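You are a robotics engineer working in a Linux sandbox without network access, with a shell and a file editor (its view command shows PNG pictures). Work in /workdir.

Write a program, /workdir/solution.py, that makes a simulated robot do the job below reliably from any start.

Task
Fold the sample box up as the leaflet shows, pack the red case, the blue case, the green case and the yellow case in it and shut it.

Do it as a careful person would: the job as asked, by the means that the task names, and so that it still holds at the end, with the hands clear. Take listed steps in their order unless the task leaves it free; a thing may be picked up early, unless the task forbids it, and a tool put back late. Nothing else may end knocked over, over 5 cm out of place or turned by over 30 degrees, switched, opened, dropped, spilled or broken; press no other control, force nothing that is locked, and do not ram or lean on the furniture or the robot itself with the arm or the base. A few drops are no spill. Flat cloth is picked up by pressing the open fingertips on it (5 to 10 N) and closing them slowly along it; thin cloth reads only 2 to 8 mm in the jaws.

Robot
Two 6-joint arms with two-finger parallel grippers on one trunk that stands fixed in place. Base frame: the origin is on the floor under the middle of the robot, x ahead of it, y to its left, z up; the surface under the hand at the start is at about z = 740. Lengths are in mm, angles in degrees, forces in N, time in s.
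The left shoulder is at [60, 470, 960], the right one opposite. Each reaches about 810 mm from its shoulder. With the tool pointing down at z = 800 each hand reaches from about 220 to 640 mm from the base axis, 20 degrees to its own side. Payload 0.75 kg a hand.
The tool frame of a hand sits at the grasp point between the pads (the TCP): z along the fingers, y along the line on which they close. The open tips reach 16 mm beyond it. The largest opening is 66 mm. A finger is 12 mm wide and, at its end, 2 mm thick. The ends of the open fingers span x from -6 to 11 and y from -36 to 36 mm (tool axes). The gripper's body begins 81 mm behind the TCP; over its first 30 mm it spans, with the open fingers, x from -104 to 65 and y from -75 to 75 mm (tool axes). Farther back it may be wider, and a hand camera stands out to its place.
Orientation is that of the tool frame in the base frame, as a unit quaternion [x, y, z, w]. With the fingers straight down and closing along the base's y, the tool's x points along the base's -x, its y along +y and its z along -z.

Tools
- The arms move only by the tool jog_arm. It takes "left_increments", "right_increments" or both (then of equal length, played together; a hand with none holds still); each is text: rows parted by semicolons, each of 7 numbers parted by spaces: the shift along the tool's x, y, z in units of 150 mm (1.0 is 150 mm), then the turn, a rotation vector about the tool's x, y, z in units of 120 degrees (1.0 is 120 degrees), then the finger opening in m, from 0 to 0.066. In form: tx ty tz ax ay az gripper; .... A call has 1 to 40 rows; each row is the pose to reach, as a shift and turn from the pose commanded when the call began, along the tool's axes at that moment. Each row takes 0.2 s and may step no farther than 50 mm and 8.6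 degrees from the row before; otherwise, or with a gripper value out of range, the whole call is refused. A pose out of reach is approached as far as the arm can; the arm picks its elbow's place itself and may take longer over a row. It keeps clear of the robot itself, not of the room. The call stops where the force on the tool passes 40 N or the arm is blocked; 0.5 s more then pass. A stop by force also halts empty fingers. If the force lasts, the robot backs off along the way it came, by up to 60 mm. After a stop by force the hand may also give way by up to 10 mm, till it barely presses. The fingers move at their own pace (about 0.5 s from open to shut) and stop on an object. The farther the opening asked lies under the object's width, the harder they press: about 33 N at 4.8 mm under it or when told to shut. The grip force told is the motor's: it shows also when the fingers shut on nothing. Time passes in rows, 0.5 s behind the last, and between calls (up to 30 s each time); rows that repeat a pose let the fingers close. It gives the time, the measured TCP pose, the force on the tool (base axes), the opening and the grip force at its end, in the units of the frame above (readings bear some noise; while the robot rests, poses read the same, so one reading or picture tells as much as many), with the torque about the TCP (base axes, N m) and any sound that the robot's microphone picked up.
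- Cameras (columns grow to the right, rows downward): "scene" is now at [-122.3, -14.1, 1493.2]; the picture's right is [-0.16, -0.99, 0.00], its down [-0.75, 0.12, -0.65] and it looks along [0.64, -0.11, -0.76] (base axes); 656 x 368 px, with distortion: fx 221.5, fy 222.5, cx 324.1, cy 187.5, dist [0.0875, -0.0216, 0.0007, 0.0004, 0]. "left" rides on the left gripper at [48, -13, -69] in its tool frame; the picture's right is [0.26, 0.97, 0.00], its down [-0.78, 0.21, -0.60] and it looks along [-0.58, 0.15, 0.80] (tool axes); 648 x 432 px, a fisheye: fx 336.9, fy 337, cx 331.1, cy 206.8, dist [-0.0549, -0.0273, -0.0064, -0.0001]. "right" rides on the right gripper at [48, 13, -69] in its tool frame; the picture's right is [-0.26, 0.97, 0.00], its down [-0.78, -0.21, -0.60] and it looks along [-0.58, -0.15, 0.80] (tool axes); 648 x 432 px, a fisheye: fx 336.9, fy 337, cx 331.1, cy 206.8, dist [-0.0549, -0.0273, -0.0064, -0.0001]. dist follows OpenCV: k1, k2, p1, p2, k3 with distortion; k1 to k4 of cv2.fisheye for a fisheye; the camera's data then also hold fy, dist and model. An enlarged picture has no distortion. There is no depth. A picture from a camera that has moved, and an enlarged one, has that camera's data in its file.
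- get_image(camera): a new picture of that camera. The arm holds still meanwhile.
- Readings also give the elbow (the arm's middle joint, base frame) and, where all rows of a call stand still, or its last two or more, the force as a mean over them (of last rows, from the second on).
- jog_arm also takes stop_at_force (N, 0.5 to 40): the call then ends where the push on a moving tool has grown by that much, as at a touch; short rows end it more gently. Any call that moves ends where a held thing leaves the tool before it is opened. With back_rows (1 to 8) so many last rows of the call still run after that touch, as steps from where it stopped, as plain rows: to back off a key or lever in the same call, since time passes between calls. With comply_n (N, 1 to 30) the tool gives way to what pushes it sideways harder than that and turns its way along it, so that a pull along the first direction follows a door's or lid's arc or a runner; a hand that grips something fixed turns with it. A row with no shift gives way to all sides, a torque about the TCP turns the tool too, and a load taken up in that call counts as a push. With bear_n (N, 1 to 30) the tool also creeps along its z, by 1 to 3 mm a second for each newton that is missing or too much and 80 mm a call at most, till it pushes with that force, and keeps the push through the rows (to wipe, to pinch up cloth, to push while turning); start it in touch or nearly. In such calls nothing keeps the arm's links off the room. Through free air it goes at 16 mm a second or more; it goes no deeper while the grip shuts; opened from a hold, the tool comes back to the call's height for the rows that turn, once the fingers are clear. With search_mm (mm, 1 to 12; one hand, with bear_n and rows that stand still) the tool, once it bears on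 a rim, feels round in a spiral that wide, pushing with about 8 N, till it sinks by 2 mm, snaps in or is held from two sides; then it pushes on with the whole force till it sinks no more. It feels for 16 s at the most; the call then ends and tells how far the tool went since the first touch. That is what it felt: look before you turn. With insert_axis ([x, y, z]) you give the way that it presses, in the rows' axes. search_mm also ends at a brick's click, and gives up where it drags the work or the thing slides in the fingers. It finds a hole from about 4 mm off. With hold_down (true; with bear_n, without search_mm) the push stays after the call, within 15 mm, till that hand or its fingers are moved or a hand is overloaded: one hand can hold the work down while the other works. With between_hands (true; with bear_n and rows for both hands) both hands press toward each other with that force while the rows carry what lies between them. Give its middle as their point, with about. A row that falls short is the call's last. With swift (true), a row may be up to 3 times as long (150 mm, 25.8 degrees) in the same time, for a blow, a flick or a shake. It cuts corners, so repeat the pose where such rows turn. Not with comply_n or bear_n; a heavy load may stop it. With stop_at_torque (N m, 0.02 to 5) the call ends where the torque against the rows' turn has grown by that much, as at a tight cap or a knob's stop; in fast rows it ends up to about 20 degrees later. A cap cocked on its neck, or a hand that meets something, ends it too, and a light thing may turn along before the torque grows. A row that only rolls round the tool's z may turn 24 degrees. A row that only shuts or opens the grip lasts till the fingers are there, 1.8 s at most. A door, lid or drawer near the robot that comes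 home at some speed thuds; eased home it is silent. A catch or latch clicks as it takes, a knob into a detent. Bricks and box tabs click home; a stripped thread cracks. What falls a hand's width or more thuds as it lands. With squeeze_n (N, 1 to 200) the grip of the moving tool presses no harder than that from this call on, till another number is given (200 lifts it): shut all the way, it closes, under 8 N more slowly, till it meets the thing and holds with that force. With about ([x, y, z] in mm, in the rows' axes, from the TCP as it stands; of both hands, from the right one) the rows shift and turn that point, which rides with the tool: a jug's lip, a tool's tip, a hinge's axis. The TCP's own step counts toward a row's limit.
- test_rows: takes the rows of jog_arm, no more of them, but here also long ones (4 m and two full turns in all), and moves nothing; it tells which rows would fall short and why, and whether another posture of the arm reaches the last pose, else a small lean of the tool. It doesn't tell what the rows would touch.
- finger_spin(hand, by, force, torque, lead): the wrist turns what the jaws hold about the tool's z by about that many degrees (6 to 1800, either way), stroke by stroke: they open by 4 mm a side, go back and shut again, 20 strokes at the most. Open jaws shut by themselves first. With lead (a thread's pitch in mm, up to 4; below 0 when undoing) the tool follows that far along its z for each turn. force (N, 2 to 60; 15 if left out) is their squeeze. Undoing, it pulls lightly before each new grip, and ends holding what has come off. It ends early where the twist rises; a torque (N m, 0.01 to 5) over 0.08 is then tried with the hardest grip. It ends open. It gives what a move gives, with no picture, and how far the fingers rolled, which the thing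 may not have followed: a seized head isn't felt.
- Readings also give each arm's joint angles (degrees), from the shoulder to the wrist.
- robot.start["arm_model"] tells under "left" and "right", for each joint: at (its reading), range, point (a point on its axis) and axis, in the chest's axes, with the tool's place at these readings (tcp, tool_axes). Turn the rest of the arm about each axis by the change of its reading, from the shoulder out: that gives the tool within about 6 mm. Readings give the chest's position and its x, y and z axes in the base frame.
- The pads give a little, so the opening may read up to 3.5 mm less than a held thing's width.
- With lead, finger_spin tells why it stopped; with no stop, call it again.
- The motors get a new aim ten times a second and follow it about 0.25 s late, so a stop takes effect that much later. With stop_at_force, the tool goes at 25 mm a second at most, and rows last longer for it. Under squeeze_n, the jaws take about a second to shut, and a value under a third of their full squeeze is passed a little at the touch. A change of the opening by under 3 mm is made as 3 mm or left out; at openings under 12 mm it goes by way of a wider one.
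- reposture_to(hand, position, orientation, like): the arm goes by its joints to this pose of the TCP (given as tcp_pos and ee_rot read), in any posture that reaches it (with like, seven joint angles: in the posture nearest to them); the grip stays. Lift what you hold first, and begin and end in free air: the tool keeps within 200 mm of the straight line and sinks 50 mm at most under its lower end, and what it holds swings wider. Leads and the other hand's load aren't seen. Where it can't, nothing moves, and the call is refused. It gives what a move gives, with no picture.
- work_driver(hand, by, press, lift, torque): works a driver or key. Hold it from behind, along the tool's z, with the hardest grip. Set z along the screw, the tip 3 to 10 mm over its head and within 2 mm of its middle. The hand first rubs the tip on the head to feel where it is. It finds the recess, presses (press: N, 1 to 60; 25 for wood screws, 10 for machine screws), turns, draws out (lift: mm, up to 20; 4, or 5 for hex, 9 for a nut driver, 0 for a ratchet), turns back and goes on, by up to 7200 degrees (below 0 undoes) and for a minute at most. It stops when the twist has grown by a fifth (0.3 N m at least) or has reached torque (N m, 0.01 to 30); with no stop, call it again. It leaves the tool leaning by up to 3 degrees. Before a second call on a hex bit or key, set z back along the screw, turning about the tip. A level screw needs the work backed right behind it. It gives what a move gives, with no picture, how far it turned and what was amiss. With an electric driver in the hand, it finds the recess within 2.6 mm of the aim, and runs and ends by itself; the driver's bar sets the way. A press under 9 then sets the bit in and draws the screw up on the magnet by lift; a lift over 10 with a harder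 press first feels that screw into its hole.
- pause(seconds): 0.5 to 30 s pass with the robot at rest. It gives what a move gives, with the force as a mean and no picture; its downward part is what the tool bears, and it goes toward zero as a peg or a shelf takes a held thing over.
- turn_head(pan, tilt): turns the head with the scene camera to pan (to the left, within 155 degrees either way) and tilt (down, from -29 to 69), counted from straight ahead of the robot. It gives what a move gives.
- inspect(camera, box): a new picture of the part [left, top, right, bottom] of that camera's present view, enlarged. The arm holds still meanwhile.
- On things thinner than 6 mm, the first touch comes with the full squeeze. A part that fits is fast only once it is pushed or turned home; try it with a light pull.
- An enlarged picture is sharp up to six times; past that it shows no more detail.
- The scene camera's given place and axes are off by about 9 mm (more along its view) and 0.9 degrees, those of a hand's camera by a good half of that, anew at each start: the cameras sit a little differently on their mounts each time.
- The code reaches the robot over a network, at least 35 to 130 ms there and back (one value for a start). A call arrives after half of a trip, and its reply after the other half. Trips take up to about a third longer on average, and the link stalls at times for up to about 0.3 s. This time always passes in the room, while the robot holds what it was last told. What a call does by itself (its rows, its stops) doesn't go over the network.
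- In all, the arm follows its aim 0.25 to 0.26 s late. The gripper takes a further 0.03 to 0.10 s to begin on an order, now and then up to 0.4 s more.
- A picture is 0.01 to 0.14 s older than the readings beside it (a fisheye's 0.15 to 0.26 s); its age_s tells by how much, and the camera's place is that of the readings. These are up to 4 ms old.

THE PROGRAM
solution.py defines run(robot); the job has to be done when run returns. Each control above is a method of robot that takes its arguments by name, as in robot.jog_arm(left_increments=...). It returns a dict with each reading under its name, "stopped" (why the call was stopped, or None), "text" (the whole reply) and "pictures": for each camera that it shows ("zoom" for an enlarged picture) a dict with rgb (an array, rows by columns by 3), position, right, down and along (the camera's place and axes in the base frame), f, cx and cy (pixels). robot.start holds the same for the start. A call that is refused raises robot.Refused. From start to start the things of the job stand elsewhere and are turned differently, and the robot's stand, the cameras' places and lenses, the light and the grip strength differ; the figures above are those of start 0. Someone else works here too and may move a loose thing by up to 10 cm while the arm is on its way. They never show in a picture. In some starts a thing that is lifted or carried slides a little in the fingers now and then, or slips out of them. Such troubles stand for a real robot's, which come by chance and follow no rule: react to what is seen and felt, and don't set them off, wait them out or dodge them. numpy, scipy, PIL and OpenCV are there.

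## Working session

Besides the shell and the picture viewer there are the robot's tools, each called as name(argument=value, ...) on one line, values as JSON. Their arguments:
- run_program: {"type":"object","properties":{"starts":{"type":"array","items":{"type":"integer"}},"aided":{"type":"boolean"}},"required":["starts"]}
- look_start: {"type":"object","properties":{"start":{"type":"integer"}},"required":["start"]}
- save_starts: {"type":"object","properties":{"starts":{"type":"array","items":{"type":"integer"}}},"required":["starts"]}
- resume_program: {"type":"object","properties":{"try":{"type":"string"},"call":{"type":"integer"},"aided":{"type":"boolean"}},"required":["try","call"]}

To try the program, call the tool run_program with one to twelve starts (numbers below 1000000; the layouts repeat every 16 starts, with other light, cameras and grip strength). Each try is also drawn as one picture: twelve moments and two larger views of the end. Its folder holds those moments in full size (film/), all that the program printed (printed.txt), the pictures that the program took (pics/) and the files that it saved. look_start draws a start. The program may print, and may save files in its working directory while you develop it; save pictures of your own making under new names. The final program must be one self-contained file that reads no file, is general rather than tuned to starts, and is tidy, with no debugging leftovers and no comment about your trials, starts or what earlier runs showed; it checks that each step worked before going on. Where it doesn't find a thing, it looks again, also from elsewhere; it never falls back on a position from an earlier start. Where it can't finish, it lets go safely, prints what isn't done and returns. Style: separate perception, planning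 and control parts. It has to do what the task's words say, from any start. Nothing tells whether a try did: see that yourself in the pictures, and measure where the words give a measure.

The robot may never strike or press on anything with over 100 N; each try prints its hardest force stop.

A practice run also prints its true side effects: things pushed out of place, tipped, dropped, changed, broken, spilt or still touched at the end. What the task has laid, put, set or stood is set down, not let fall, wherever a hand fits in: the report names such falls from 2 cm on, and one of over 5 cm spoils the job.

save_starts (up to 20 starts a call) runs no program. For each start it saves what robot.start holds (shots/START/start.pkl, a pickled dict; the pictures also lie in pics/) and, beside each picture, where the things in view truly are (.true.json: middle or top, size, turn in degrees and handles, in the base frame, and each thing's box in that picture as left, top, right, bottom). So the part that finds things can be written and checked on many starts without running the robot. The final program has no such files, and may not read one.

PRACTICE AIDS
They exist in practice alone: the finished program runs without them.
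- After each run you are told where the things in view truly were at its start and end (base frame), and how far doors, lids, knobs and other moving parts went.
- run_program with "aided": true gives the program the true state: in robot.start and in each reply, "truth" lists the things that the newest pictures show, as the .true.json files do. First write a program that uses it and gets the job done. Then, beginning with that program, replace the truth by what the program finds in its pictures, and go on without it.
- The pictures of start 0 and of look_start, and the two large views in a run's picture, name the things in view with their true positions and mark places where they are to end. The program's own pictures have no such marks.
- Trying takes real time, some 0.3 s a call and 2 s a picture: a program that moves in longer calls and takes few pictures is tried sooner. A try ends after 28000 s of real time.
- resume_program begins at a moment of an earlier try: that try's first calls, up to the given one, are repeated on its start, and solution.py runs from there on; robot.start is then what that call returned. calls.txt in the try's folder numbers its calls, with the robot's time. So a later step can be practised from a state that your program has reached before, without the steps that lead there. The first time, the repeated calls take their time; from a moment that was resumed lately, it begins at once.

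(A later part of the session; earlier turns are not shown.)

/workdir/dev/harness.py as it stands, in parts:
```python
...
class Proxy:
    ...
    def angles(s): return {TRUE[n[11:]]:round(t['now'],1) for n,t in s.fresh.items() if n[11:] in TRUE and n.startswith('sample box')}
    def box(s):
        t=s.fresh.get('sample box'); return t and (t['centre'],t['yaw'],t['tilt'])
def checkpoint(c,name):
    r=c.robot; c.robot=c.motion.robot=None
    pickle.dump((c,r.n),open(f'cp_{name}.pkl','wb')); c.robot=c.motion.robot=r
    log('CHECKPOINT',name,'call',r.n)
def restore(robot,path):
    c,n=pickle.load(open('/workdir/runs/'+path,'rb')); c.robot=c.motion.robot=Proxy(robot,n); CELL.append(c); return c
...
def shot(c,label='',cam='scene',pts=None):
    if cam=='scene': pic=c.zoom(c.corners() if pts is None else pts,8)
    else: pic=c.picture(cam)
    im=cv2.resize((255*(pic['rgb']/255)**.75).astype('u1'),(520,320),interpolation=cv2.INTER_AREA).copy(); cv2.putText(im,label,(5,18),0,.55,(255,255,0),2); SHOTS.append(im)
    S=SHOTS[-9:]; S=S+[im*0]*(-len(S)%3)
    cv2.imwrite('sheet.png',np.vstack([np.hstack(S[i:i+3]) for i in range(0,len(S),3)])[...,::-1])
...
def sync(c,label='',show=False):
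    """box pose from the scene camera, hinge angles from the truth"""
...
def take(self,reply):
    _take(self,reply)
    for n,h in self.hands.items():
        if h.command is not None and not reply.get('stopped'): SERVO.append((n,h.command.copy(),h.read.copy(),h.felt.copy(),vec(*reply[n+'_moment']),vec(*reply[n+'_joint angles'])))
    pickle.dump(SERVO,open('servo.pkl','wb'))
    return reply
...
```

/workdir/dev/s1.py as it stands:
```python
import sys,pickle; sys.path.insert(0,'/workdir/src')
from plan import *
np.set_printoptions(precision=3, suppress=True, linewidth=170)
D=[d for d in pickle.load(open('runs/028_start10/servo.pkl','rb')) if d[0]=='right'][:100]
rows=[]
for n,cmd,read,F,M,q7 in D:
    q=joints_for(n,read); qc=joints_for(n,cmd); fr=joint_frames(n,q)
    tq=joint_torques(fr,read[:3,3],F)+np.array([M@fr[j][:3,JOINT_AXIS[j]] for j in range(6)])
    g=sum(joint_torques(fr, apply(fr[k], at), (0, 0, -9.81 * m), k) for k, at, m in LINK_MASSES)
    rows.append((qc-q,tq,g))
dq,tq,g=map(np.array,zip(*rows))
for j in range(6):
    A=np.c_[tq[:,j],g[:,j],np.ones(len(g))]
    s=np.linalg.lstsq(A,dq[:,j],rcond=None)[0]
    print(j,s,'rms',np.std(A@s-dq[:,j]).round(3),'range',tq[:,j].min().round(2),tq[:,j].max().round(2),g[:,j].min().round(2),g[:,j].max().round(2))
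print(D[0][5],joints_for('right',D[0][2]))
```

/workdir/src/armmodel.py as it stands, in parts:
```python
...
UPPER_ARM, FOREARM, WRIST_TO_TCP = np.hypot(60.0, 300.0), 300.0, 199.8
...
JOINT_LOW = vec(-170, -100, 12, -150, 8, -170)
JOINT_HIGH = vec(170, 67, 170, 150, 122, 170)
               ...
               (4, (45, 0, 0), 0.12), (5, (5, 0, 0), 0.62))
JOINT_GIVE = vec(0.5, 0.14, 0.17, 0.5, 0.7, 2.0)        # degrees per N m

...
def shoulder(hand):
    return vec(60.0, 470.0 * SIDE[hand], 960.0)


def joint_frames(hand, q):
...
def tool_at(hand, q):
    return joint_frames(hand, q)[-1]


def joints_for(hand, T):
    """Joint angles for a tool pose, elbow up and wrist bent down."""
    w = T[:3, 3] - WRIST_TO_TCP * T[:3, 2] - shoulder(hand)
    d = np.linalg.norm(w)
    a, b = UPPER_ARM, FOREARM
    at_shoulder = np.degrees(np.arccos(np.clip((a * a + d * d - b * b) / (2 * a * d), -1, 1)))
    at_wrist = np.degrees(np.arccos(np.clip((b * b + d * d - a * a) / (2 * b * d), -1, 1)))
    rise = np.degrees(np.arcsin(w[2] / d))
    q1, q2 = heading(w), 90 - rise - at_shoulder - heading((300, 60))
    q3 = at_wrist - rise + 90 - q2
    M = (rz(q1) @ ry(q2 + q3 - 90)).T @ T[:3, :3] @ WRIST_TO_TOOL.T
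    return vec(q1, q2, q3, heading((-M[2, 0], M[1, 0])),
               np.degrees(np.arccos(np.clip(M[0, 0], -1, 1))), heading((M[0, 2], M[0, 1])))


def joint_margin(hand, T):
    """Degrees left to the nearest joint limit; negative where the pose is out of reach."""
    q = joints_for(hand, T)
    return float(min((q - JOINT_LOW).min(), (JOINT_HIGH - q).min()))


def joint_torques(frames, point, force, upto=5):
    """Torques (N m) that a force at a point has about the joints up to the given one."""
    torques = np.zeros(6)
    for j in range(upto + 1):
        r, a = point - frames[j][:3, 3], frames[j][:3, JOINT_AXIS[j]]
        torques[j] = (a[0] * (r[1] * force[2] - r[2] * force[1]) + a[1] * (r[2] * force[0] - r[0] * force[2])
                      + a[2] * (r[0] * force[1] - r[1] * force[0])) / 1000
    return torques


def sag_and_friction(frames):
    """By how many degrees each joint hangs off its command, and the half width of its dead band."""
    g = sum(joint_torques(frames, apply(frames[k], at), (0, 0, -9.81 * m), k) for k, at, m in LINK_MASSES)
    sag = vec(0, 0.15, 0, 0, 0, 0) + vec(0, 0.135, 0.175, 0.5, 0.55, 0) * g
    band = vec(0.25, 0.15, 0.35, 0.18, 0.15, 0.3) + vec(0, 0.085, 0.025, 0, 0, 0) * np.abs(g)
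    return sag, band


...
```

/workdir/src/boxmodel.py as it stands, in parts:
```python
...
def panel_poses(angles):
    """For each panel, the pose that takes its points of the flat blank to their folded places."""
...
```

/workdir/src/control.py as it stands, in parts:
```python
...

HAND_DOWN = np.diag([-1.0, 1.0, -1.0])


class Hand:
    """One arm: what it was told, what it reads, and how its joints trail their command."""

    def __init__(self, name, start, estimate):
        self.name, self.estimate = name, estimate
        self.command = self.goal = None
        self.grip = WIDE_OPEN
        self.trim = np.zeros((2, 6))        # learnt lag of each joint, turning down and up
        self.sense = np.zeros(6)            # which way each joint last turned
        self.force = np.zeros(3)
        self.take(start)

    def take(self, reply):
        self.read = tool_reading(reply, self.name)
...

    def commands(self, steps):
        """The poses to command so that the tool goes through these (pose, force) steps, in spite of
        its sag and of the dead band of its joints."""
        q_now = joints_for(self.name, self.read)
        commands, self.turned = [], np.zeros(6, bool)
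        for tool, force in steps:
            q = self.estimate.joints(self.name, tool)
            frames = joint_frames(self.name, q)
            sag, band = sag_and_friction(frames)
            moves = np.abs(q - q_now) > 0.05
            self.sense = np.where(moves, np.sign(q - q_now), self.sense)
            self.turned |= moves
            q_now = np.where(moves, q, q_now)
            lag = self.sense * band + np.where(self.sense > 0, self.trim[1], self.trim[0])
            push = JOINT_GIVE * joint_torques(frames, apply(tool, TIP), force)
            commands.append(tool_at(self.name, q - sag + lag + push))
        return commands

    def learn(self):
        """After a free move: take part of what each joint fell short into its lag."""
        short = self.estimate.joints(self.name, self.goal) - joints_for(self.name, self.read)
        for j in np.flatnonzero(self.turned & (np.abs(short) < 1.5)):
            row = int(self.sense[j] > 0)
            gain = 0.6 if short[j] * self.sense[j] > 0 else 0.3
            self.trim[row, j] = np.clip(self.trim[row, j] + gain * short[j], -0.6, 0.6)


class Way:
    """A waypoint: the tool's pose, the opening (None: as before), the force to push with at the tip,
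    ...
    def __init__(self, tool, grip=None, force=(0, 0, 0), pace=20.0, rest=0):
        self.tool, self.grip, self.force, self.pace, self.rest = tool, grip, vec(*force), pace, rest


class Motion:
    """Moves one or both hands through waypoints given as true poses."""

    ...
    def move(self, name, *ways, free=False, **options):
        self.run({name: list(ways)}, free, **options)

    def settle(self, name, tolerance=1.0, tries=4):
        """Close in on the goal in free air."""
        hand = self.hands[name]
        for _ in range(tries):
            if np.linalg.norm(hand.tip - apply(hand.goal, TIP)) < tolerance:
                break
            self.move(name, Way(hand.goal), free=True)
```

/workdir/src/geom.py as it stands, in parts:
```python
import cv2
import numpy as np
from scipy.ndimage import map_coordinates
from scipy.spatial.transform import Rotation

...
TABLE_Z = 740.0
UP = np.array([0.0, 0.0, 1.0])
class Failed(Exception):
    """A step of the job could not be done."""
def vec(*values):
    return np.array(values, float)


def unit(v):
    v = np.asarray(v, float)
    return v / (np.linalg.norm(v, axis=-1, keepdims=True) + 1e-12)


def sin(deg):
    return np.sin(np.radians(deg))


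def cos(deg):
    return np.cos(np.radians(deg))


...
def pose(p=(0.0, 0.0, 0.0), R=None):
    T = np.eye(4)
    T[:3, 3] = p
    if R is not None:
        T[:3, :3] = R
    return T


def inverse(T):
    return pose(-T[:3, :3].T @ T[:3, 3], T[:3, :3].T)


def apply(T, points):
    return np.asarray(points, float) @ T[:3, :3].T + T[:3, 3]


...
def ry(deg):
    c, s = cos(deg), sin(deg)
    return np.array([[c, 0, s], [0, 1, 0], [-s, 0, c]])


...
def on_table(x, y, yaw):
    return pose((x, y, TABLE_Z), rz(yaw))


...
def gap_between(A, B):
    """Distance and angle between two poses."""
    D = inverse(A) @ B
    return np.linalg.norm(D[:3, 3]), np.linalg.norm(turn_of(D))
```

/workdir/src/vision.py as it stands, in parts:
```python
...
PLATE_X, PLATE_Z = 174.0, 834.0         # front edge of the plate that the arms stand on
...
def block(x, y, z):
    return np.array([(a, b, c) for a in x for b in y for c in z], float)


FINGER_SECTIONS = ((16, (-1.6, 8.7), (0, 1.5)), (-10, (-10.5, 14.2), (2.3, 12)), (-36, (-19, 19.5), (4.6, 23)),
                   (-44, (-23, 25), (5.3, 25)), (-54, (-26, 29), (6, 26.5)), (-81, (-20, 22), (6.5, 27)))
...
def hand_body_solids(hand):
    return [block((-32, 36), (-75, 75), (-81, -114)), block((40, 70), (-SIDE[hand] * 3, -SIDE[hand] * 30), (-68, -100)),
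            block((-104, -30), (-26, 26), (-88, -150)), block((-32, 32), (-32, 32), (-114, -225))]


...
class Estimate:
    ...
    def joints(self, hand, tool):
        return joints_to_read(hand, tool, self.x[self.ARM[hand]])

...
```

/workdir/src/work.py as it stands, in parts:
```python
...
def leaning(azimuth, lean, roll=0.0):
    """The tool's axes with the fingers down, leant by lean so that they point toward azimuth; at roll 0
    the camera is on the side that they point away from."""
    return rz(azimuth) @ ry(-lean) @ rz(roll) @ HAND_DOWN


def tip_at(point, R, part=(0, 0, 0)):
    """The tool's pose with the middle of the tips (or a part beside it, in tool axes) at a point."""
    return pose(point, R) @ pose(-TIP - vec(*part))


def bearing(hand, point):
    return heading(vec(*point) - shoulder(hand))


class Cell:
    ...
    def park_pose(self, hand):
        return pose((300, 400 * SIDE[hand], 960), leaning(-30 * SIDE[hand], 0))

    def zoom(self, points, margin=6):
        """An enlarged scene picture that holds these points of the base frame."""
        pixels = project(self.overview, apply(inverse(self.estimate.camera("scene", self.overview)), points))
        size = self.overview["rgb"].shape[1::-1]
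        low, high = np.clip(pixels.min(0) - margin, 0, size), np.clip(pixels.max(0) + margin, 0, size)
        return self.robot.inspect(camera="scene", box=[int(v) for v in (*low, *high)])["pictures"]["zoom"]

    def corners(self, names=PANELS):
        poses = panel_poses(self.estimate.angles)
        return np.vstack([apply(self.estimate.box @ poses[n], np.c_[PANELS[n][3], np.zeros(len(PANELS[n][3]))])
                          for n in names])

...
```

```bash
cd /workdir; cat >> dev/s1.py <<'EOF'
np.set_printoptions(precision=2)
for i in list(range(0,22))+list(range(44,62)):
    print(i,'dq',dq[i],'tq',tq[i],'g',g[i,1:3])
EOF
python3 dev/s1.py | tail -40
```

```text
0 dq [ 0.23 -0.33 -1.34  0.09  0.23 -0.43] tq [0.34 0.73 1.07 0.08 0.76 0.01] g [8.93 3.41]
1 dq [-0.38 -0.51 -0.14 -0.15 -0.18 -0.3 ] tq [-0.07 -0.64 -0.49  0.01 -0.18  0.01] g [9.02 3.32]
2 dq [-0.34  1.7   0.45  0.12 -0.85 -0.28] tq [  0.28 -11.68  -3.75  -0.24   2.07   0.28] g [9.03 3.31]
3 dq [ 0.7   0.06  0.87  0.3  -0.15  0.4 ] tq [-1.22 -6.73 -4.36 -0.42 -0.97 -0.09] g [8.99 3.3 ]
4 dq [ 0.75 -0.04  1.07 -0.05  0.08  0.31] tq [-0.15 -6.89 -4.48 -0.03 -0.91 -0.07] g [8.79 3.26]
5 dq [-0.17 -0.72 -0.81  0.14  0.02 -0.05] tq [-0.47  0.34  1.07 -0.15  0.93  0.05] g [9.02 3.32]
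6 dq [ 0.32 -2.67  0.62  0.08 -0.6   0.16] tq [ 0.27  0.2  -0.78  0.08 -0.91  0.01] g [9.01 3.32]
7 dq [ 0.23 -2.65  0.59  0.24 -0.58 -0.42] tq [ 0.46  0.12 -0.8   0.16 -0.88  0.01] g [9.   3.32]
8 dq [-0.44 -2.25 -0.01  0.15 -0.09 -0.13] tq [ 0.01 -0.2  -0.95 -0.03 -0.85  0.02] g [8.98 3.32]
9 dq [-0.4  -0.13 -1.4   0.03  0.47  0.05] tq [0.34 0.46 0.65 0.15 0.47 0.01] g [8.98 3.32]
10 dq [-0.29 -0.56 -1.04  0.12  0.04 -0.19] tq [-0.2   0.51  0.94 -0.06  0.69  0.03] g [9.   3.31]
11 dq [ 0.38  2.26  0.88  0.33 -0.41 -0.2 ] tq [ -0.53 -14.98  -6.23  -0.66   1.13   0.33] g [8.98 3.29]
12 dq [0.88 0.25 0.58 0.16 0.34 0.27] tq [-1.73 -7.15 -4.34 -0.52 -0.67 -0.09] g [8.95 3.28]
13 dq [ 1.01 -0.03  1.12 -0.19  0.1   0.29] tq [-0.73 -6.74 -4.75 -0.08 -1.2   0.11] g [8.75 3.25]
14 dq [-0.21 -0.75 -0.72  0.2  -0.23 -0.36] tq [-0.26  0.19  0.89 -0.06  0.84  0.03] g [9.   3.32]
15 dq [ 0.2  -2.45  0.28  0.11 -0.34  0.21] tq [-0.19 -0.07 -1.19 -0.11 -1.12 -0.07] g [8.87 3.27]
16 dq [-0.45 -2.2  -0.1   0.06  0.    0.16] tq [-0.08  0.1  -0.49 -0.   -0.54  0.01] g [8.85 3.26]
17 dq [-0.42 -0.36 -1.16  0.33 -0.13  0.21] tq [ 0.13 -0.03  0.63  0.07  0.66  0.01] g [8.87 3.28]
18 dq [-0.39 -0.37 -1.25  0.18  0.57  0.16] tq [ 0.06 -0.19  0.08  0.01  0.2   0.01] g [8.87 3.27]
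19 dq [-0.36 -0.77 -0.65 -0.15 -0.21 -0.3 ] tq [0.1  0.28 1.02 0.04 0.85 0.01] g [8.88 3.27]
20 dq [ 0.34  2.22  0.9   0.18 -0.42 -0.36] tq [  0.06 -13.54  -5.7   -0.42   0.89   0.22] g [8.86 3.25]
21 dq [0.85 0.2  0.69 0.22 0.4  0.27] tq [-1.33 -7.36 -4.78 -0.28 -0.96  0.01] g [8.83 3.24]
44 dq [ 0.35  1.42  0.04 -0.01 -0.29  0.12] tq [-0.13 -8.7  -2.48  0.05  0.66 -0.11] g [6.28 2.3 ]
45 dq [ 0.38  1.39 -0.17 -0.47 -0.35  0.24] tq [ 0.43 -8.12 -1.41  0.34  1.5   0.08] g [6.57 2.38]
46 dq [-0.51 -1.64  0.13  0.51 -0.28 -0.72] tq [ 0.22  0.19 -0.66  0.1  -0.43  0.01] g [6.2  2.36]
47 dq [ 0.43 -0.34 -0.99 -0.04  0.24 -0.23] tq [-0.07  0.24  0.94 -0.02  0.53  0.02] g [6.26 2.35]
48 dq [ 0.31 -1.61 -0.89 -0.06  0.12 -0.07] tq [-0.42  0.4   0.21 -0.14 -0.01 -0.01] g [6.26 2.37]
49 dq [-0.39  1.33  0.16 -0.02 -0.74 -0.38] tq [ 0.33 -8.29 -2.13 -0.01  1.58  0.08] g [6.3  2.31]
50 dq [ 0.44  1.38  0.03 -0.07 -0.48  0.14] tq [-0.37 -8.24 -2.15  0.06  0.71  0.  ] g [6.33 2.32]
51 dq [ 0.56  1.47 -0.47 -0.34 -0.06  0.42] tq [-0.28 -8.45 -1.64  0.08  1.5   0.04] g [6.61 2.4 ]
52 dq [-0.32 -1.63  0.1   0.32 -0.14 -0.49] tq [-0.23  0.14 -0.53 -0.09 -0.36 -0.01] g [6.25 2.38]
53 dq [ 0.24 -0.32 -0.97  0.19  0.19 -0.26] tq [-0.08  0.17  0.61 -0.07  0.3  -0.04] g [6.3  2.37]
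54 dq [-0.33 -0.52 -0.63 -0.   -0.22  0.42] tq [ 0.08  0.02  0.73 -0.01  0.43 -0.02] g [6.32 2.38]
55 dq [ 0.49  1.52  0.74 -0.24 -0.64  0.22] tq [  0.18 -10.24  -3.62   0.01   1.35   0.11] g [6.31 2.31]
56 dq [ 0.61  1.55 -0.23 -0.15 -0.5   0.39] tq [-0.71 -8.52 -0.95 -0.12  1.53 -0.04] g [6.34 2.32]
57 dq [ 0.57  1.68 -0.83 -0.07 -0.02  0.24] tq [-0.16 -8.42 -0.79 -0.06  2.05 -0.13] g [6.62 2.4 ]
58 dq [-0.26 -1.87  0.47  0.06 -0.67 -0.12] tq [ 0.29  0.07 -0.32  0.08 -0.22  0.01] g [6.31 2.4 ]
59 dq [ 0.41 -0.56 -0.48 -0.15 -0.23  0.16] tq [-0.61 -0.06  0.49 -0.22  0.31 -0.02] g [6.4  2.41]
60 dq [ 0.39 -1.82  0.29 -0.07 -0.35 -0.28] tq [-0.08  0.31 -0.25  0.04 -0.27  0.04] g [6.39 2.41]
61 dq [ 0.37 -1.73  0.16  0.25 -0.23  0.39] tq [ 0.14 -0.28 -0.98 -0.06 -0.49 -0.08] g [6.37 2.4 ]
```

```bash
cd /workdir; python3 - <<'EOF'
import re
s=open('src/armmodel.py').read()
a=s.index('def joints_for'); b=s.index('def joint_torques')
s=s[:a]+'''def joints_for(hand, T):
    """Joint angles for a tool pose (or a stack of them), elbow up and wrist bent down."""
    x, y, z = T[..., :3, 0], T[..., :3, 1], T[..., :3, 2]
    w = T[..., :3, 3] - WRIST_TO_TCP * z - shoulder(hand)
    d = np.linalg.norm(w, axis=-1)
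    a, b = UPPER_ARM, FOREARM
    at_shoulder = np.arccos(np.clip((a * a + d * d - b * b) / (2 * a * d), -1, 1))
    at_wrist = np.arccos(np.clip((b * b + d * d - a * a) / (2 * b * d), -1, 1))
    rise, q1 = np.arcsin(w[..., 2] / d), np.arctan2(w[..., 1], w[..., 0])
    q2, pitch = np.arctan2(60.0, -300.0) - np.pi / 2 - rise - at_shoulder, at_wrist - rise
    c1, s1, cp, sp = np.cos(q1), np.sin(q1), np.cos(pitch), np.sin(pitch)

    def along_forearm(v):
        return (c1 * v[..., 0] + s1 * v[..., 1]) * cp - sp * v[..., 2]

    side, up = c1 * z[..., 1] - s1 * z[..., 0], (c1 * z[..., 0] + s1 * z[..., 1]) * sp + cp * z[..., 2]
    return np.degrees(np.stack([q1, q2, pitch + np.pi / 2 - q2, np.arctan2(side, -up),
                                np.arccos(np.clip(along_forearm(z), -1, 1)),
                                np.arctan2(along_forearm(y), -along_forearm(x))], -1))


def joint_margin(hand, T):
    """Degrees left to the nearest joint limit; negative where the pose is out of reach."""
    q = joints_for(hand, T)
    return np.minimum(q - JOINT_LOW, JOINT_HIGH - q).min(-1)


'''+s[b:]
s=s.replace("vec(0.5, 0.14, 0.17, 0.5, 0.7, 2.0) ","vec(0.55, 0.175, 0.22, 0.5, 0.5, 2.0)")
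open('src/armmodel.py','w').write(s)
EOF
python3 - <<'EOF'
import sys; sys.path.insert(0,'/workdir/src')
from armmodel import *
for q in ([40,50,60,10,70,-30],[-20,10,100,-50,30,150]):
    print(joints_for('right',tool_at('right',q)))
EOF
```

```text
[ 40.  50.  60.  10.  70. -30.]
[-20.  10. 100. -50.  30. 150.]
```

```bash
cd /workdir; python3 - <<'EOF'
s=open('src/control.py').read()
a=s.index('    def commands(self'); b=s.index('    def learn(self')
s=s[:a]+'''    def commands(self, steps):
        """The poses to command so that the tool goes through these (pose, force) steps, in spite of
        its sag and of the dead band of its joints."""
        q_now = joints_for(self.name, self.read if self.force @ self.force < 1 else self.read_goal)
        commands, self.turned = [], np.zeros(6, bool)
        for tool, force in steps:
            q = self.estimate.joints(self.name, tool)
            frames = joint_frames(self.name, q)
            sag, band = sag_and_friction(frames)
            push = JOINT_GIVE * joint_torques(frames, apply(tool, TIP), force)
            bearing_down = (np.abs(push) > 0.3) & (force @ force > 50)
            moves = np.abs(q - q_now) > np.where(bearing_down, 0.6, 0.05)
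            self.sense = np.where(moves, np.sign(q - q_now), np.where(bearing_down, np.sign(push), self.sense))
            self.turned |= moves
            q_now = np.where(moves, q, q_now)
            lag = self.sense * band + np.where(self.sense > 0, self.trim[1], self.trim[0])
            commands.append(tool_at(self.name, q - sag + lag + push))
        self.read_goal = tool_at(self.name, q)
        return commands

'''+s[b:]
s=s.replace('''        self.tool, self.grip, self.force, self.pace, self.rest = tool, grip, vec(*force), pace, rest
''','''        self.tool, self.grip, self.force, self.pace, self.rest = tool, grip, vec(*force), pace, rest

    def seen_from(self, T):
        return Way(T @ self.tool, self.grip, T[:3, :3] @ self.force, self.pace, self.rest)
''')
s+='''
    def path_to(self, name, tool, grip, height):
        """Waypoints that lift the tip to a height, carry it over and set it at the pose."""
        hand = self.hands[name]
        ends = [raised_to(T, height) for T in (hand.goal, tool)]
        q = [joints_for(name, T) for T in ends]
        tips = [apply(T, TIP) for T in ends]
        ways = [Way(ends[0], pace=25)]
        count = int(np.abs(q[1] - q[0]).max() / 25) + 1
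        for f in np.arange(1, count + 1) / count:
            R = tool_at(name, q[0] + f * (q[1] - q[0]))[:3, :3] if f < 1 else tool[:3, :3]
            ways.append(Way(tip_at(tips[0] + f * (tips[1] - tips[0]), R), grip, pace=40))
        return ways + [Way(tool, pace=25)]

    def travel(self, name, tool, grip=None, height=TABLE_Z + 110):
        self.move(name, *self.path_to(name, tool, grip, height), free=True)
'''
s=s.replace('''HAND_DOWN = np.diag([-1.0, 1.0, -1.0])

''','''HAND_DOWN = np.diag([-1.0, 1.0, -1.0])


def tip_at(point, R, part=(0, 0, 0)):
    """The tool's pose with the middle of the tips (or a part beside it, in tool axes) at a point."""
    return pose(point, R) @ pose(-TIP - vec(*part))


def raised(T, mm):
    return pose((0, 0, mm)) @ T


def raised_to(T, height):
    return raised(T, max(0.0, height - apply(T, TIP)[2]))

''')
open('src/control.py','w').write(s)
s=open('src/work.py').read()
a=s.index('def tip_at'); b=s.index('def bearing')
open('src/work.py','w').write(s[:a]+s[b:])
EOF
cat > src/plan.py <<'EOF'
from work import *

# ======================================================================================
# Planning: strokes of a hand in the box frame, and where the box has to lie for them
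# ======================================================================================


def edge_points(solid, step=16.0):
    """Points along the edges of a solid made by block()."""
    points = []
    for i in range(8):
        for j in (i | 1, i | 2, i | 4):
            if j != i:
                count = int(np.linalg.norm(solid[j] - solid[i]) / step) + 2
                points.append(np.linspace(solid[i], solid[j], count))
    return np.unique(np.vstack(points).round(3), axis=0)


BODY_POINTS = {h: np.vstack([edge_points(s) for s in hand_body_solids(h)]) for h in SIDE}


def finger_points(opening, sides=(1, -1), step=1.0):
    """Points along the long edges of the fingers."""
    z = np.arange(16, -81, -step)
    table = np.array([(at, *x, *y) for at, x, y in FINGER_SECTIONS])[::-1]
    x0, x1, y0, y1 = (np.interp(z, table[:, 0], table[:, k]) for k in range(1, 5))
    return np.vstack([np.c_[x, s * (opening / 2 + y), z] for s in sides for x in (x0, x1) for y in (y0, y1)])


def hand_points(hand, T, opening):
    return apply(T, np.vstack([BODY_POINTS[hand], finger_points(opening, step=12.0)]))


def box_clearance(points, angles):
    """Least distance of points (box frame) from the panels that don't lie on the table."""
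    least = np.inf
    for name, T in panel_poses(angles).items():
        outline = PANELS[name][3]
        if apply(T, np.c_[outline, np.zeros(len(outline))])[:, 2].max() > 6:
            p = apply(inverse(T), points)
            outside = np.maximum(np.r_[outline.min(0), 0] - p, p - np.r_[outline.max(0), CARD])
            least = min(least, np.linalg.norm(np.maximum(outside, 0), axis=1).min())
    return least


def crease_frame(hinge, along, angles=None):
    """In the box frame: origin on the crease, x across it to the flap lying flat, z to the inner face."""
    parent, at, axis, _ = PANELS[hinge]
    return panel_poses(angles or {})[parent] @ pose(at + np.abs(axis) * along,
                                                     np.stack([np.cross(UP, axis), -axis, UP], 1))


def crease_torque(hinge, angle):
    """N mm that it takes to fold a crease to this angle."""
    _, _, axis, outline = PANELS[hinge]
    return 0.0184 * np.ptp(outline @ axis[:2]) * (0.48 * angle + 5.2)


def rest_angle(folded):
    """Where a crease springs back to."""
    return 0.52 * (folded - 10) + 1.2


def jaws(point, finger, tilt, opening, flip, lean=0.0):
    """The tool in a crease frame, closing across the crease, with a fingertip (1: the outer one, -1: the
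    inner one) at point (x, z). Tilt raises the outer one; lean turns the hand about the line between them."""
    across = vec(cos(tilt), 0, sin(tilt))
    z = ry(-tilt) @ vec(0, sin(lean), -cos(lean))
    middle = vec(point[0], 0, point[1]) + ry(-tilt) @ vec(-finger * opening / 2, 0, TIP_HALF_WIDTH * abs(sin(lean)))
    return tip_at(middle, np.stack([np.cross(flip * across, z), flip * across, z], 1))


def against(R, points, width, angle, radius, span):
    """The tool in a crease frame, with axes R, so that its points touch the back of a flap at this angle,
    with the middle of the tips at this radius; span is the flap's extent along the crease."""
    F = ry(-angle)
    local = (points - TIP) @ (F.T @ R).T + (radius, 0, 0)
    behind = (local[:, 0] < width) & (local[:, 1] > span[0]) & (local[:, 1] < span[1])
    return tip_at(F @ (radius, 0, -CARD / 2 - local[behind, 2].max()), R)


class Stroke:
    """What one hand does, as named runs of waypoints in the box frame; the first waypoint is in free air."""

    def __init__(self, hand, frame=np.eye(4), cost=0.0, **runs):
        self.hand, self.cost, self.frame = hand, cost, frame
        self.runs = {name: [way.seen_from(frame) for way in ways] for name, ways in runs.items()}
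        ways = [way for run in self.runs.values() for way in run]
        self.first = ways[0]
        self.keys, opening = [(raised_to(ways[0].tool, 110), ways[0].grip)], None
        for way in ways:
            opening = opening if way.grip is None else way.grip
            mm, degrees = gap_between(self.keys[-1][0], way.tool)
            if mm > 25 or degrees > 12 or way is ways[-1] or way.force @ way.force > 50 and mm > 4:
                self.keys.append((way.tool, opening))

    @functools.cached_property
    def points(self):
        return np.vstack([hand_points(self.hand, T, opening) for T, opening in self.keys])

    def margin(self, boxes, room):
        """For each pose of the box: by how many mm, roughly, it may lie off before this stroke fails."""
        margin = np.min([3 * joint_margin(self.hand, boxes @ T) - 9 for T, _ in self.keys], 0)
        open_ = np.flatnonzero(margin > 0)
        if len(open_):
            low = self.points[self.points[:, 2] < PLATE_Z + 14 - TABLE_Z]
            margin[open_] = np.minimum(margin[open_], room.clearance(boxes[open_], low))
        return margin


class Room:
    def clearance(self, boxes, points):
        x = boxes[:, 0, :3] @ points.T + boxes[:, 0, 3:]
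        return np.where(points[:, 2] > 15, x - PLATE_X - 12, 99).min(1)


def hands_apart(a, b):
    return cKDTree(a.points).query(b.points, distance_upper_bound=60)[0].min()


def variants(alongs, leans=(0,)):
    return itertools.product(SIDE, alongs, leans, (1, -1))


def crack_strokes(hinge, width, alongs, tilt=36):
    """Pin the card beside a flat flap with one fingertip, nip the flap's edge with the other, and tilt."""
    inner, down = (width + 6 - 63, CARD / 2), (0, 0, -22)
    for hand, along, lean, flip in variants(alongs):
        def at(t, opening):
            return jaws(inner, -1, t, opening, flip, lean)
        nip = width - inner[0] - 2
        yield Stroke(hand, crease_frame(hinge, along),
                     hover=[Way(raised(at(-3, 63), 9), 63)],
                     press=[Way(at(-3, 63), force=down, pace=4, rest=1)],
                     nip=[Way(at(-3, nip), nip - 26, down, pace=1, rest=3)],
                     tilt=[Way(at(3, nip), force=down, pace=3), Way(at(tilt, nip - 4), force=down, pace=6)],
                     leave=[Way(at(tilt - 10, 62), 66, (0, 0, -4), pace=8), Way(raised(at(0, 64), 14), pace=12)])


def lift_path(width, start, angle):
    """Where the tip of an upright finger is when its face, set beside the edge of a flap at the start
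    angle, has pushed it to this angle."""
    grip = max(width * sin(start) - CARD / 2, 4.0)
    if angle <= 90:
        x, z = width * cos(angle) + CARD / 2 * sin(angle), width * sin(angle) - CARD / 2 * cos(angle)
        return vec(x - 0.088 * grip, z - grip)
    return (ry(-angle) @ (width - 12, 0, -CARD / 2))[::2]


def sweep_strokes(hinge, width, alongs, start, end, press):
    """Fold a flap that stands a little off the table over, with the inner face of one finger."""
    for hand, along, lean, flip in variants(alongs, (0, 15, -15)):
        def at(angle, shift=(0, 0)):
            return jaws(lift_path(width, start, angle) + shift, 1, -3 if angle < 40 else 0, 66, flip, lean)

        def push(angle):
            return ry(-angle) @ (0, 0, crease_torque(hinge, angle) / (width - 12)) - (2 * (angle < 60), 0, 0)
        fold = [Way(at(a), force=push(a), pace=5) for a in np.linspace(start, end, 12)]
        yield Stroke(hand, crease_frame(hinge, along), cost=abs(lean),
                     hover=[Way(at(start, (8, 9)), 66)],
                     fold=[Way(at(start, (8, 1)), pace=5)] + fold,
                     press=[Way(at(end), force=ry(-end) @ (0, 0, press), pace=3, rest=3)],
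                     leave=[Way(at(110), pace=8), Way(at(90, (14, 0)), pace=8), Way(at(90, (14, 25)))])


def ear_strokes(ear, side_angle, end):
    """Turn an ear of a standing side in with the shut fingers."""
    s = 1 if "+" in ear else -1
    length = 38.7 if "front" in ear else 32.7
    frame = crease_frame(ear, s * (SIDE_U + 22), {"side" + ear[-1]: side_angle})
    peg, upward = finger_points(0.0), np.sign(frame[2, 1])
    span = sorted((-18 * upward, 21 * upward))
    for hand, (azimuth, lean), roll in itertools.product(SIDE, LEANS[:9], (0, 90, 180, 270)):
        R = frame[:3, :3].T @ leaning(azimuth, lean, roll)

        def at(angle, back=0.0):
            return pose(ry(-angle) @ (0, 0, -back)) @ against(R, peg, length + 8, angle, length - 2, span)
        fold = [Way(at(a), force=ry(-a) @ (0, 0, crease_torque(ear, a) / 30), pace=7) for a in np.linspace(0, end, 11)]
        away = pose(frame[2, :3] * 35)
        yield Stroke(hand, frame, cost=lean + 5 * (roll % 180 > 0), hover=[Way(at(0, 9), 0)], fold=fold,
                     leave=[Way(at(end - 25), pace=8), Way(at(end - 50), pace=8), Way(at(60), pace=8),
                            Way(away @ at(60))])


LEANS = [(0, 0)] + [(azimuth, lean) for lean in (15, 30) for azimuth in range(0, 360, 45)]


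def hold_strokes(spots, states, force=22):
    """Press the card on the table with the shut fingers."""
    for hand, spot, (azimuth, lean), roll in itertools.product(SIDE, spots, LEANS, (0, 90, 180, 270)):
        R = leaning(azimuth, lean, roll)
        T = tip_at((*spot, CARD + TIP_HALF_WIDTH * abs(R[2, 0])), R)
        stroke = Stroke(hand, cost=lean / 3 + 3 * spots.index(spot), hover=[Way(raised(T, 9), 0)],
                        press=[Way(T, force=(0, 0, -force), pace=4, rest=1)], leave=[Way(raised(T, 15), pace=5)])
        stroke.states = states
        yield stroke


class Task:
    """The ways in which one hand may do a piece of work, and in which the other may hold the box meanwhile."""

    def __init__(self, workers, holders=()):
        self.workers, self.holders = list(workers), list(holders)
        self.apart = {}

    def go_together(self, i, j):
        if (i, j) not in self.apart:
            worker, holder = self.workers[i], self.holders[j]
            if j not in self.apart:
                self.apart[j] = all(box_clearance(holder.points, angles) > 10 for angles in holder.states)
            self.apart[i, j] = worker.hand != holder.hand and self.apart[j] and hands_apart(worker, holder) > 28
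        return self.apart[i, j]

    def margins(self, boxes, room):
        return [np.array([s.margin(boxes, room) for s in strokes]) for strokes in (self.workers, self.holders)]

    def pick(self, margins, k, least):
        """The best worker and holder for the k-th pose, or None."""
        def ranked(strokes, margin):
            good = np.flatnonzero(margin[:, k] >= least)
            return sorted(good, key=lambda i: strokes[i].cost - min(margin[i, k], 25))
        for i in ranked(self.workers, margins[0]):
            if not self.holders:
                return self.workers[i], None
            for j in ranked(self.holders, margins[1]):
                if self.go_together(i, j):
                    return self.workers[i], self.holders[j]
        return None
EOF
sed -i 's/^import cv2$/import functools\nimport itertools\n\nimport cv2/; s/^from scipy.spatial.transform/from scipy.spatial import cKDTree\nfrom scipy.spatial.transform/' src/geom.py
cat > dev/p1.py <<'EOF'
import sys,time; sys.path.insert(0,'/workdir/src')
from plan import *
np.set_printoptions(precision=1, suppress=True, linewidth=170)
t=time.time()
up={'side+':82,'side-':82}
T={}
for s in '+-':
    T['c'+s]=Task(crack_strokes('side'+s,45.1,(-55,0,55)))
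    T['s'+s]=Task(sweep_strokes('side'+s,45.1,(-55,0,55),20,139,10),hold_strokes([(0,45),(0,-45),(0,100),(0,-100)],[{**up,'side'+s:135}]))
for e in ('front ear+','front ear-','back ear+','back ear-'):
    T[e]=Task(ear_strokes(e,82,145),hold_strokes([(0,30),(0,-30),(0,100),(0,-100)],[up]))
T['top']=Task(crack_strokes('top',48.8,(0,)))
print(time.time()-t)
xs=range(300,460,15); ys=range(80,-140,-30)
for yaw in (-30,-10,10,30):
    boxes=np.array([on_table(x,y,yaw) for y in ys for x in xs])
    M={n:t_.margins(boxes,Room()) for n,t_ in T.items()}
    print('yaw',yaw,time.time()-t, list(T)); print('     '+''.join('%-10d'%x for x in xs))
    for i,y in enumerate(ys):
        print('%4d'%y,' '.join(''.join((lambda p: p[0].hand[0] if p else '.')(t_.pick(M[n],i*len(xs)+j,10)) for n,t_ in T.items()) for j in range(len(xs))))
EOF
python3 dev/p1.py
```

```text
1.1695470809936523
yaw -30 3.7736144065856934 ['c+', 's+', 'c-', 's-', 'front ear+', 'front ear-', 'back ear+', 'back ear-', 'top']
     300       315       330       345       360       375       390       405       420       435       450       
  80 rr..r.ll. rl..r.ll. rr.lr.ll. .r.lr.lll .rllr.lll .rllr.ll. .rllr.ll. .rllrrll. .rllrr.l. ..llrr.l. ...lrr.l.
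  50 rr..r.ll. rr..r.ll. rr.lr.ll. rr.lr.ll. rrllr.ll. rrllr.ll. .rllrrll. .rllrr.l. .rllrr.l. .r.lrr.l. .r.lrr.l.
  20 rr..r.ll. rr..r.ll. rr.lr.ll. rr.lr.llr rrllr.ll. rrllr..l. rrllrr.l. rr.lrr.l. .rrlrr.l. .r.lrr.l. .r.lrr.l.
 -10 rr..r.ll. rr..r.ll. rr.lr.ll. rr.lr..lr rr.lr..lr rr.lr..lr rr.lrr.lr rr.lrr.l. rrrlrr.l. .rrlrr.l. .rrlrr.l.
 -40 rr..r..l. rr..r..l. rr.lr..l. rr.lr..lr rr.lr..lr rr.lr..lr rrrlrr.lr rrrlrr.lr rrrlrr.lr rrrlrr.lr rrrrrr.l.
 -70 rr..r..l. rr..r..l. rr.lr..l. rr.lr..lr rrrlr..lr rr.lr..lr rrrlrr.lr rrrlrr.lr rrrlrr.lr rrrrrr.lr rrrrrr.lr
-100 rr..r..l. rr..r..l. rr.lr..l. rr.lr..lr rrrlr..lr rrrlr..lr rrrlrr.lr rrr.rr.lr rrrrrr.lr rrrrrr.lr rrrrrr.lr
-130 rr..r..l. rr..r..l. rr.lr..l. rr.lr..lr rrr.r..lr rrr.r..lr rrr.rr.lr rrr.rr.lr rrrrrr.lr rrr.rr.lr r.r....lr
yaw -10 11.280884981155396 ['c+', 's+', 'c-', 's-', 'front ear+', 'front ear-', 'back ear+', 'back ear-', 'top']
     300       315       330       345       360       375       390       405       420       435       450       
  80 ll..r.l.. ll..r.l.. ll..r.ll. ll..r.ll. ll..rrll. ll.lrrll. .lllrrll. .lllrrll. ..llrrll. ..ll.rll. ..ll.rll.
  50 ll..r.l.. ll..r.l.. ll..r.ll. ll..r.ll. .l..rrll. .l.lrrll. .lllrrll. ..llrrll. ..llrrll. ..llrrll. ..llrr.l.
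  20 rl..r.l.r rr..r.l.r rr..r.llr .r..r.llr .r..rrll. .r.lrrll. .rllrrll. .rllrrll. ..llrrll. ...lrr.l. ...lrr.l.
 -10 rr..r.l.r rr..r.l.r rr..r.llr rr..r.llr rr..rrllr .r.lrrllr .rllrrllr .rrlrr.l. .rrlrr.l. .rrlrr.l. ...lrr.l.
 -40 rr..r.l.r rr..r.l.r rr..r.llr rr..r.llr rr..rrllr rr.lrrllr rr.lrr.lr .rrlrr.lr .rrlrr.lr .rrrrr.lr .rrrrr.l.
 -70 rr..r.l.r rr..r.l.r rr..r.llr rr..r.llr rr..rr.lr rr.lrr.lr rr.lrr.lr rrrrrr.lr rrrrrr.lr .rrrrr.lr .rrrrr.lr
-100 rr..r.l.r rr..r.l.r rr..r..lr rr..r..lr rr..rr.lr rr.lrr.lr rrrlrr.lr rrrrrr.lr rrrrrr.lr rrrrrr.lr .rrrrr.lr
-130 rr..r...r rr..r...r rr..r..lr rr..r..lr rr..rr.lr rr.lrr.lr rrrlrr.lr rrrrrr.lr rrrrrr.lr rrrrrr.lr rrrrrr.lr
yaw 10 14.168994188308716 ['c+', 's+', 'c-', 's-', 'front ear+', 'front ear-', 'back ear+', 'back ear-', 'top']
     300       315       330       345       360       375       390       405       420       435       450       
  80 ll..r.l.. ll..rrl.. ll..rrl.. ll...rl.. ll...rll. ll.r.rll. ll.r.rll. llll.rll. llll.rll. .lll.rll. .lll.rll.
  50 ll..r.l.r ll..rrl.. ll..rrl.. ll..rrl.. ll..rrll. ll.r.rll. ll.r.rll. lllr.rll. .lll.rll. .lll.rll. .lll.rll.
  20 ll..r.l.r ll..rrl.r ll..rrl.r ll..rrl.r ll..rrll. ll.rrrll. .l.rrrll. .llr.rll. .lll.rll. .lll.rll. ..ll.rll.
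 -10 ll..r.l.r ll..rrl.r ll..rrl.r ll..rrl.r .l..rrllr .l.rrrllr .lrrrrllr .lrrrrll. .l.lrrll. ...l.rll. ...l.rll.
 -40 rr..r.l.r rr..rrl.r rr..rrl.r .r..rrl.r .l..rrllr .l.rrrllr .lrrrrllr ..rrrrllr ..rlrrllr ..rrrrllr ...r.rll.
 -70 rr..r.l.r rr..rrl.r rr..rrl.r rr..rrl.r rr..rrllr .r.rrrllr .rrrrrllr .rrrrrllr ..rrrrllr ..rrrr.lr ..rrrr.lr
-100 rr..r.l.r rr..rrl.r rr..rrl.r rr..rrl.r rr..rrllr rr.rrrllr rrrrrrllr .rrrrr.lr .rrrrr.lr ..rrrr.lr ..rrrr.lr
-130 rr..r.l.r rr..rrl.r rr..rrl.r rr..rrl.r rr..rrl.r rr.rrr.lr rrrrrr.lr rrrrrr.lr .rrrrr.lr .rrrrr.lr ..rrrr..r
yaw 30 17.410422801971436 ['c+', 's+', 'c-', 's-', 'front ear+', 'front ear-', 'back ear+', 'back ear-', 'top']
     300       315       330       345       360       375       390       405       420       435       450       
  80 ll...rl.. ll...rl.. ll.r.rl.. ll.r.rl.. lllr.rl.. lllr.rl.. lllr.rll. lllr.rll. llll.rll. llll.rll. llll.rll.
  50 ll...rl.. ll...rl.. ll.r.rl.. ll.r.rl.. ll.r.rl.. ll.r.rl.. lllr.rll. lllr.rll. lllr.rll. llll.rll. llll.rll.
  20 ll..rrl.r ll..rrl.r ll.rrrl.r ll.r.rl.. ll.r.rl.. ll.r.rl.. ll.r.rll. ll.r.rll. llll.rll. lllr.rll. .llr.rll.
 -10 ll..rrl.r ll..rrl.r ll.rrrl.r ll.rrrl.r llrrrrl.r llrr.rl.r ll.r.rll. ll.r.rll. .lll.rll. .lll.rll. .l.r.rll.
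 -40 ll..rrl.r ll..rrl.r ll.rrrl.r ll.rrrl.r llrrrrl.r llrrrrl.r .lrr.rllr .lrr.rllr .l.r.rllr .l.r.rll. .l.r.rll.
 -70 ll..rrl.r ll..rrl.r ll.rrrl.r ll.rrrl.r .lrrrrl.r .lrrrrl.r .lrrrrllr .lrrrrllr .lrr.rllr .lrr.rllr ...r.rllr
-100 rl..rrl.r rr..rrl.r rr.rrrl.r .r.rrrl.r .rrrrrl.r .lrrrrl.r .lrrrrl.r .lrrrrllr ..rrrrllr ..rr.rllr ..rr.r.lr
-130 rl..rrl.r rr..rrl.r rr.rrrl.r .r.rrrl.r .rrrrrl.r .rrrrrl.r .rrrrrl.r ..rrrrl.r ..rrrr..r ..rrrr..r ..rr.r..r
```

```bash
cd /workdir; cat > src/skills.py <<'EOF'
from plan import *


class Job(Cell):
    room = Room()

    def note(self, *a):
        pass

    # ---- hands -----------------------------------------------------------------------

    def park(self, *hands):
        for hand in hands or SIDE:
            if gap_between(self.hands[hand].goal, self.park_pose(hand))[0] > 1:
                self.motion.travel(hand, self.park_pose(hand))

    def approach(self, stroke):
        way = stroke.first.seen_from(self.estimate.box)
        self.motion.travel(stroke.hand, way.tool, way.grip)

    def aim(self, stroke):
        self.motion.move(stroke.hand, stroke.first.seen_from(self.estimate.box), free=True)
        self.motion.settle(stroke.hand)

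    def do(self, stroke, *runs, **options):
        for run in runs:
            self.motion.move(stroke.hand, *[way.seen_from(self.estimate.box) for way in stroke.runs[run]], **options)
            self.note(stroke, run)

    # ---- where the box lies --------------------------------------------------------------

    def arrange(self, task, *later):
        """The worker and the holder for a task; the box is first moved to where they reach it, if need be."""
        for _ in range(5):
            here = self.estimate.box[None]
            chosen = task.pick(task.margins(here, self.room), 0, 4)
            if chosen:
                return chosen
            self.park()
            shifts = np.array(list(itertools.product(np.arange(-200, 201, 12.5), repeat=2)))
            boxes = np.array([pose((*shift, 0)) @ here[0] for shift in shifts])
            cost = np.linalg.norm(shifts, axis=1)
            for rank, other in enumerate(later):
                served = np.min([m.max(0) for m in other.margins(boxes, self.room) if len(m)], 0) >= 14
                cost += 80 / (1 + rank / 2) * ~served
            margins = task.margins(boxes, self.room)
            best = next((k for k in np.argsort(cost) if task.pick(margins, k, 16)), None)
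            if best is None:
                raise Failed("no place for the box")
            self.shift_box(boxes[best])
        raise Failed("the box would not go to its place")

    def shift_box(self, target):
        """Press on the card and slide it."""
        est = self.estimate
        strokes = list(hold_strokes([(0, 20), (0, -30), (0, 100)], (), 12))
        both = np.array([est.box, target])
        ranked = sorted(strokes, key=lambda s: s.cost - min(s.margin(both, self.room).min(), 25) * 3)
        stroke = next(s for s in ranked if box_clearance(s.points, est.angles) > 10)
        hand = self.hands[stroke.hand]
        self.approach(stroke)
        self.do(stroke, "press")
        start, way, pressed = hand.tip, target[:3, 3] - est.box[:3, 3], hand.goal
        lead = 4 * unit(way)
        for _ in range(3):
            self.motion.move(hand.name, Way(pose(way + lead) @ pressed, force=(0, 0, -12), pace=15))
            short = (way - (hand.tip - start)) * (1, 1, 0)
            if np.linalg.norm(short) < 4:
                break
            lead += short
        moved = (hand.tip - start) * (1, 1, 0)
        self.motion.move(hand.name, Way(pose(moved) @ pressed, force=(0, 0, -5)), Way(pose(moved + 15 * UP) @ pressed, pace=5))
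        est.x[est.BOX][:2] += moved[:2]
        print("shifted", way, moved)
        self.park(hand.name)
        self.observe()

    # ---- folds ---------------------------------------------------------------------------

    def crack(self, task, *later):
        """Start a flat flap; the angle that it was taken to."""
        for _ in range(6):
            stroke, _ = self.arrange(task, *later)
            self.park(*(h for h in SIDE if h != stroke.hand))
            self.approach(stroke)
            self.observe()
            self.aim(stroke)
            self.do(stroke, "press")
            self.do(stroke, "nip", "tilt", squeeze_n=13)
            held = self.hands[stroke.hand].width > self.hands[stroke.hand].grip + 4
            self.do(stroke, "leave")
            if held:
                return
            print("slipped")
        raise Failed("a flap could not be lifted")

    def hold(self, holder):
        self.approach(holder)
        self.do(holder, "press")

    def fold(self, task, *later, dwell=0):
        worker, holder = self.arrange(task, *later)
        self.park()
        self.hold(holder)
        self.approach(worker)
        self.observe()
        self.aim(worker)
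        self.do(worker, "fold")
        if "press" in worker.runs:
            self.do(worker, "press")
        if dwell:
            self.motion.take(self.robot.pause(seconds=dwell))
        self.do(worker, "leave")
        self.park(worker.hand)
        self.do(holder, "leave")
        self.park()
        self.observe()
EOF
sed -i 's/^from plan import \*/from skills import */' dev/harness.py
cat >> dev/harness.py <<'EOF'
WATCH=[]
def peek(c,names):
    c.zoom(c.corners(names),2); A=c.robot.angles()
    return {n:A.get(n) for n in names}
def note(c,stroke,run):
    H=c.hands[stroke.hand]; C=inverse(c.estimate.box@stroke.frame)
    print('  ',stroke.hand[0],run,'tip',apply(C,H.tip),'off',apply(C,H.tip)-apply(C@H.goal,TIP),'F',C[:3,:3]@H.felt,'w',H.width,peek(c,WATCH) if WATCH else '',(c.robot.truth.get('sample box') or {}).get('centre'))
def observe(c):
    est=c.estimate
    for names in (['side+','front ear+','back ear+','front','top','inner'],['side-','front ear-','back ear-','back'],['lid','wing+','wing-','flap']): c.zoom(c.corners(names),2)
    sync(c)
def dev(c):
    c.__class__=Job; Job.note=note; Job.observe=observe
    for h in c.hands.values(): h.read_goal=h.read
    return c
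def watch(*n): WATCH[:]=n
EOF
cat > solution.py <<'EOF'
import sys; sys.path.insert(0,'/workdir/dev')
from harness import *
@guarded
def run(robot):
    c=dev(restore(robot,'008_start10/cp_cal.pkl')); m=c.motion
    up={'side+':82,'side-':82}; T={}
    for s in '+-':
        T['c'+s]=Task(crack_strokes('side'+s,45.1,(-55,0,55)))
        T['s'+s]=Task(sweep_strokes('side'+s,45.1,(-55,0,55),20,139,10),hold_strokes([(0,45),(0,-45),(0,100),(0,-100)],[{**up,'side'+s:135}]))
    E=('front ear+','front ear-','back ear+','back ear-')
    for e in E: T[e]=Task(ear_strokes(e,82,145),hold_strokes([(0,30),(0,-30),(0,100),(0,-100)],[up]))
    L=list(T.values())
    for k,s in enumerate('+-'):
        watch('side'+s)
        c.crack(*L[2*k:2*k+4]); c.park(); c.observe()
        c.fold(*L[2*k+1:2*k+5],dwell=6)
        shot(c,'side'+s)
    checkpoint(c,'sides')
    for k,e in enumerate(E):
        watch(e,'side'+e[-1])
        c.fold(*L[4+k:],dwell=3); shot(c,e)
EOF
```

```text
(no output)
```

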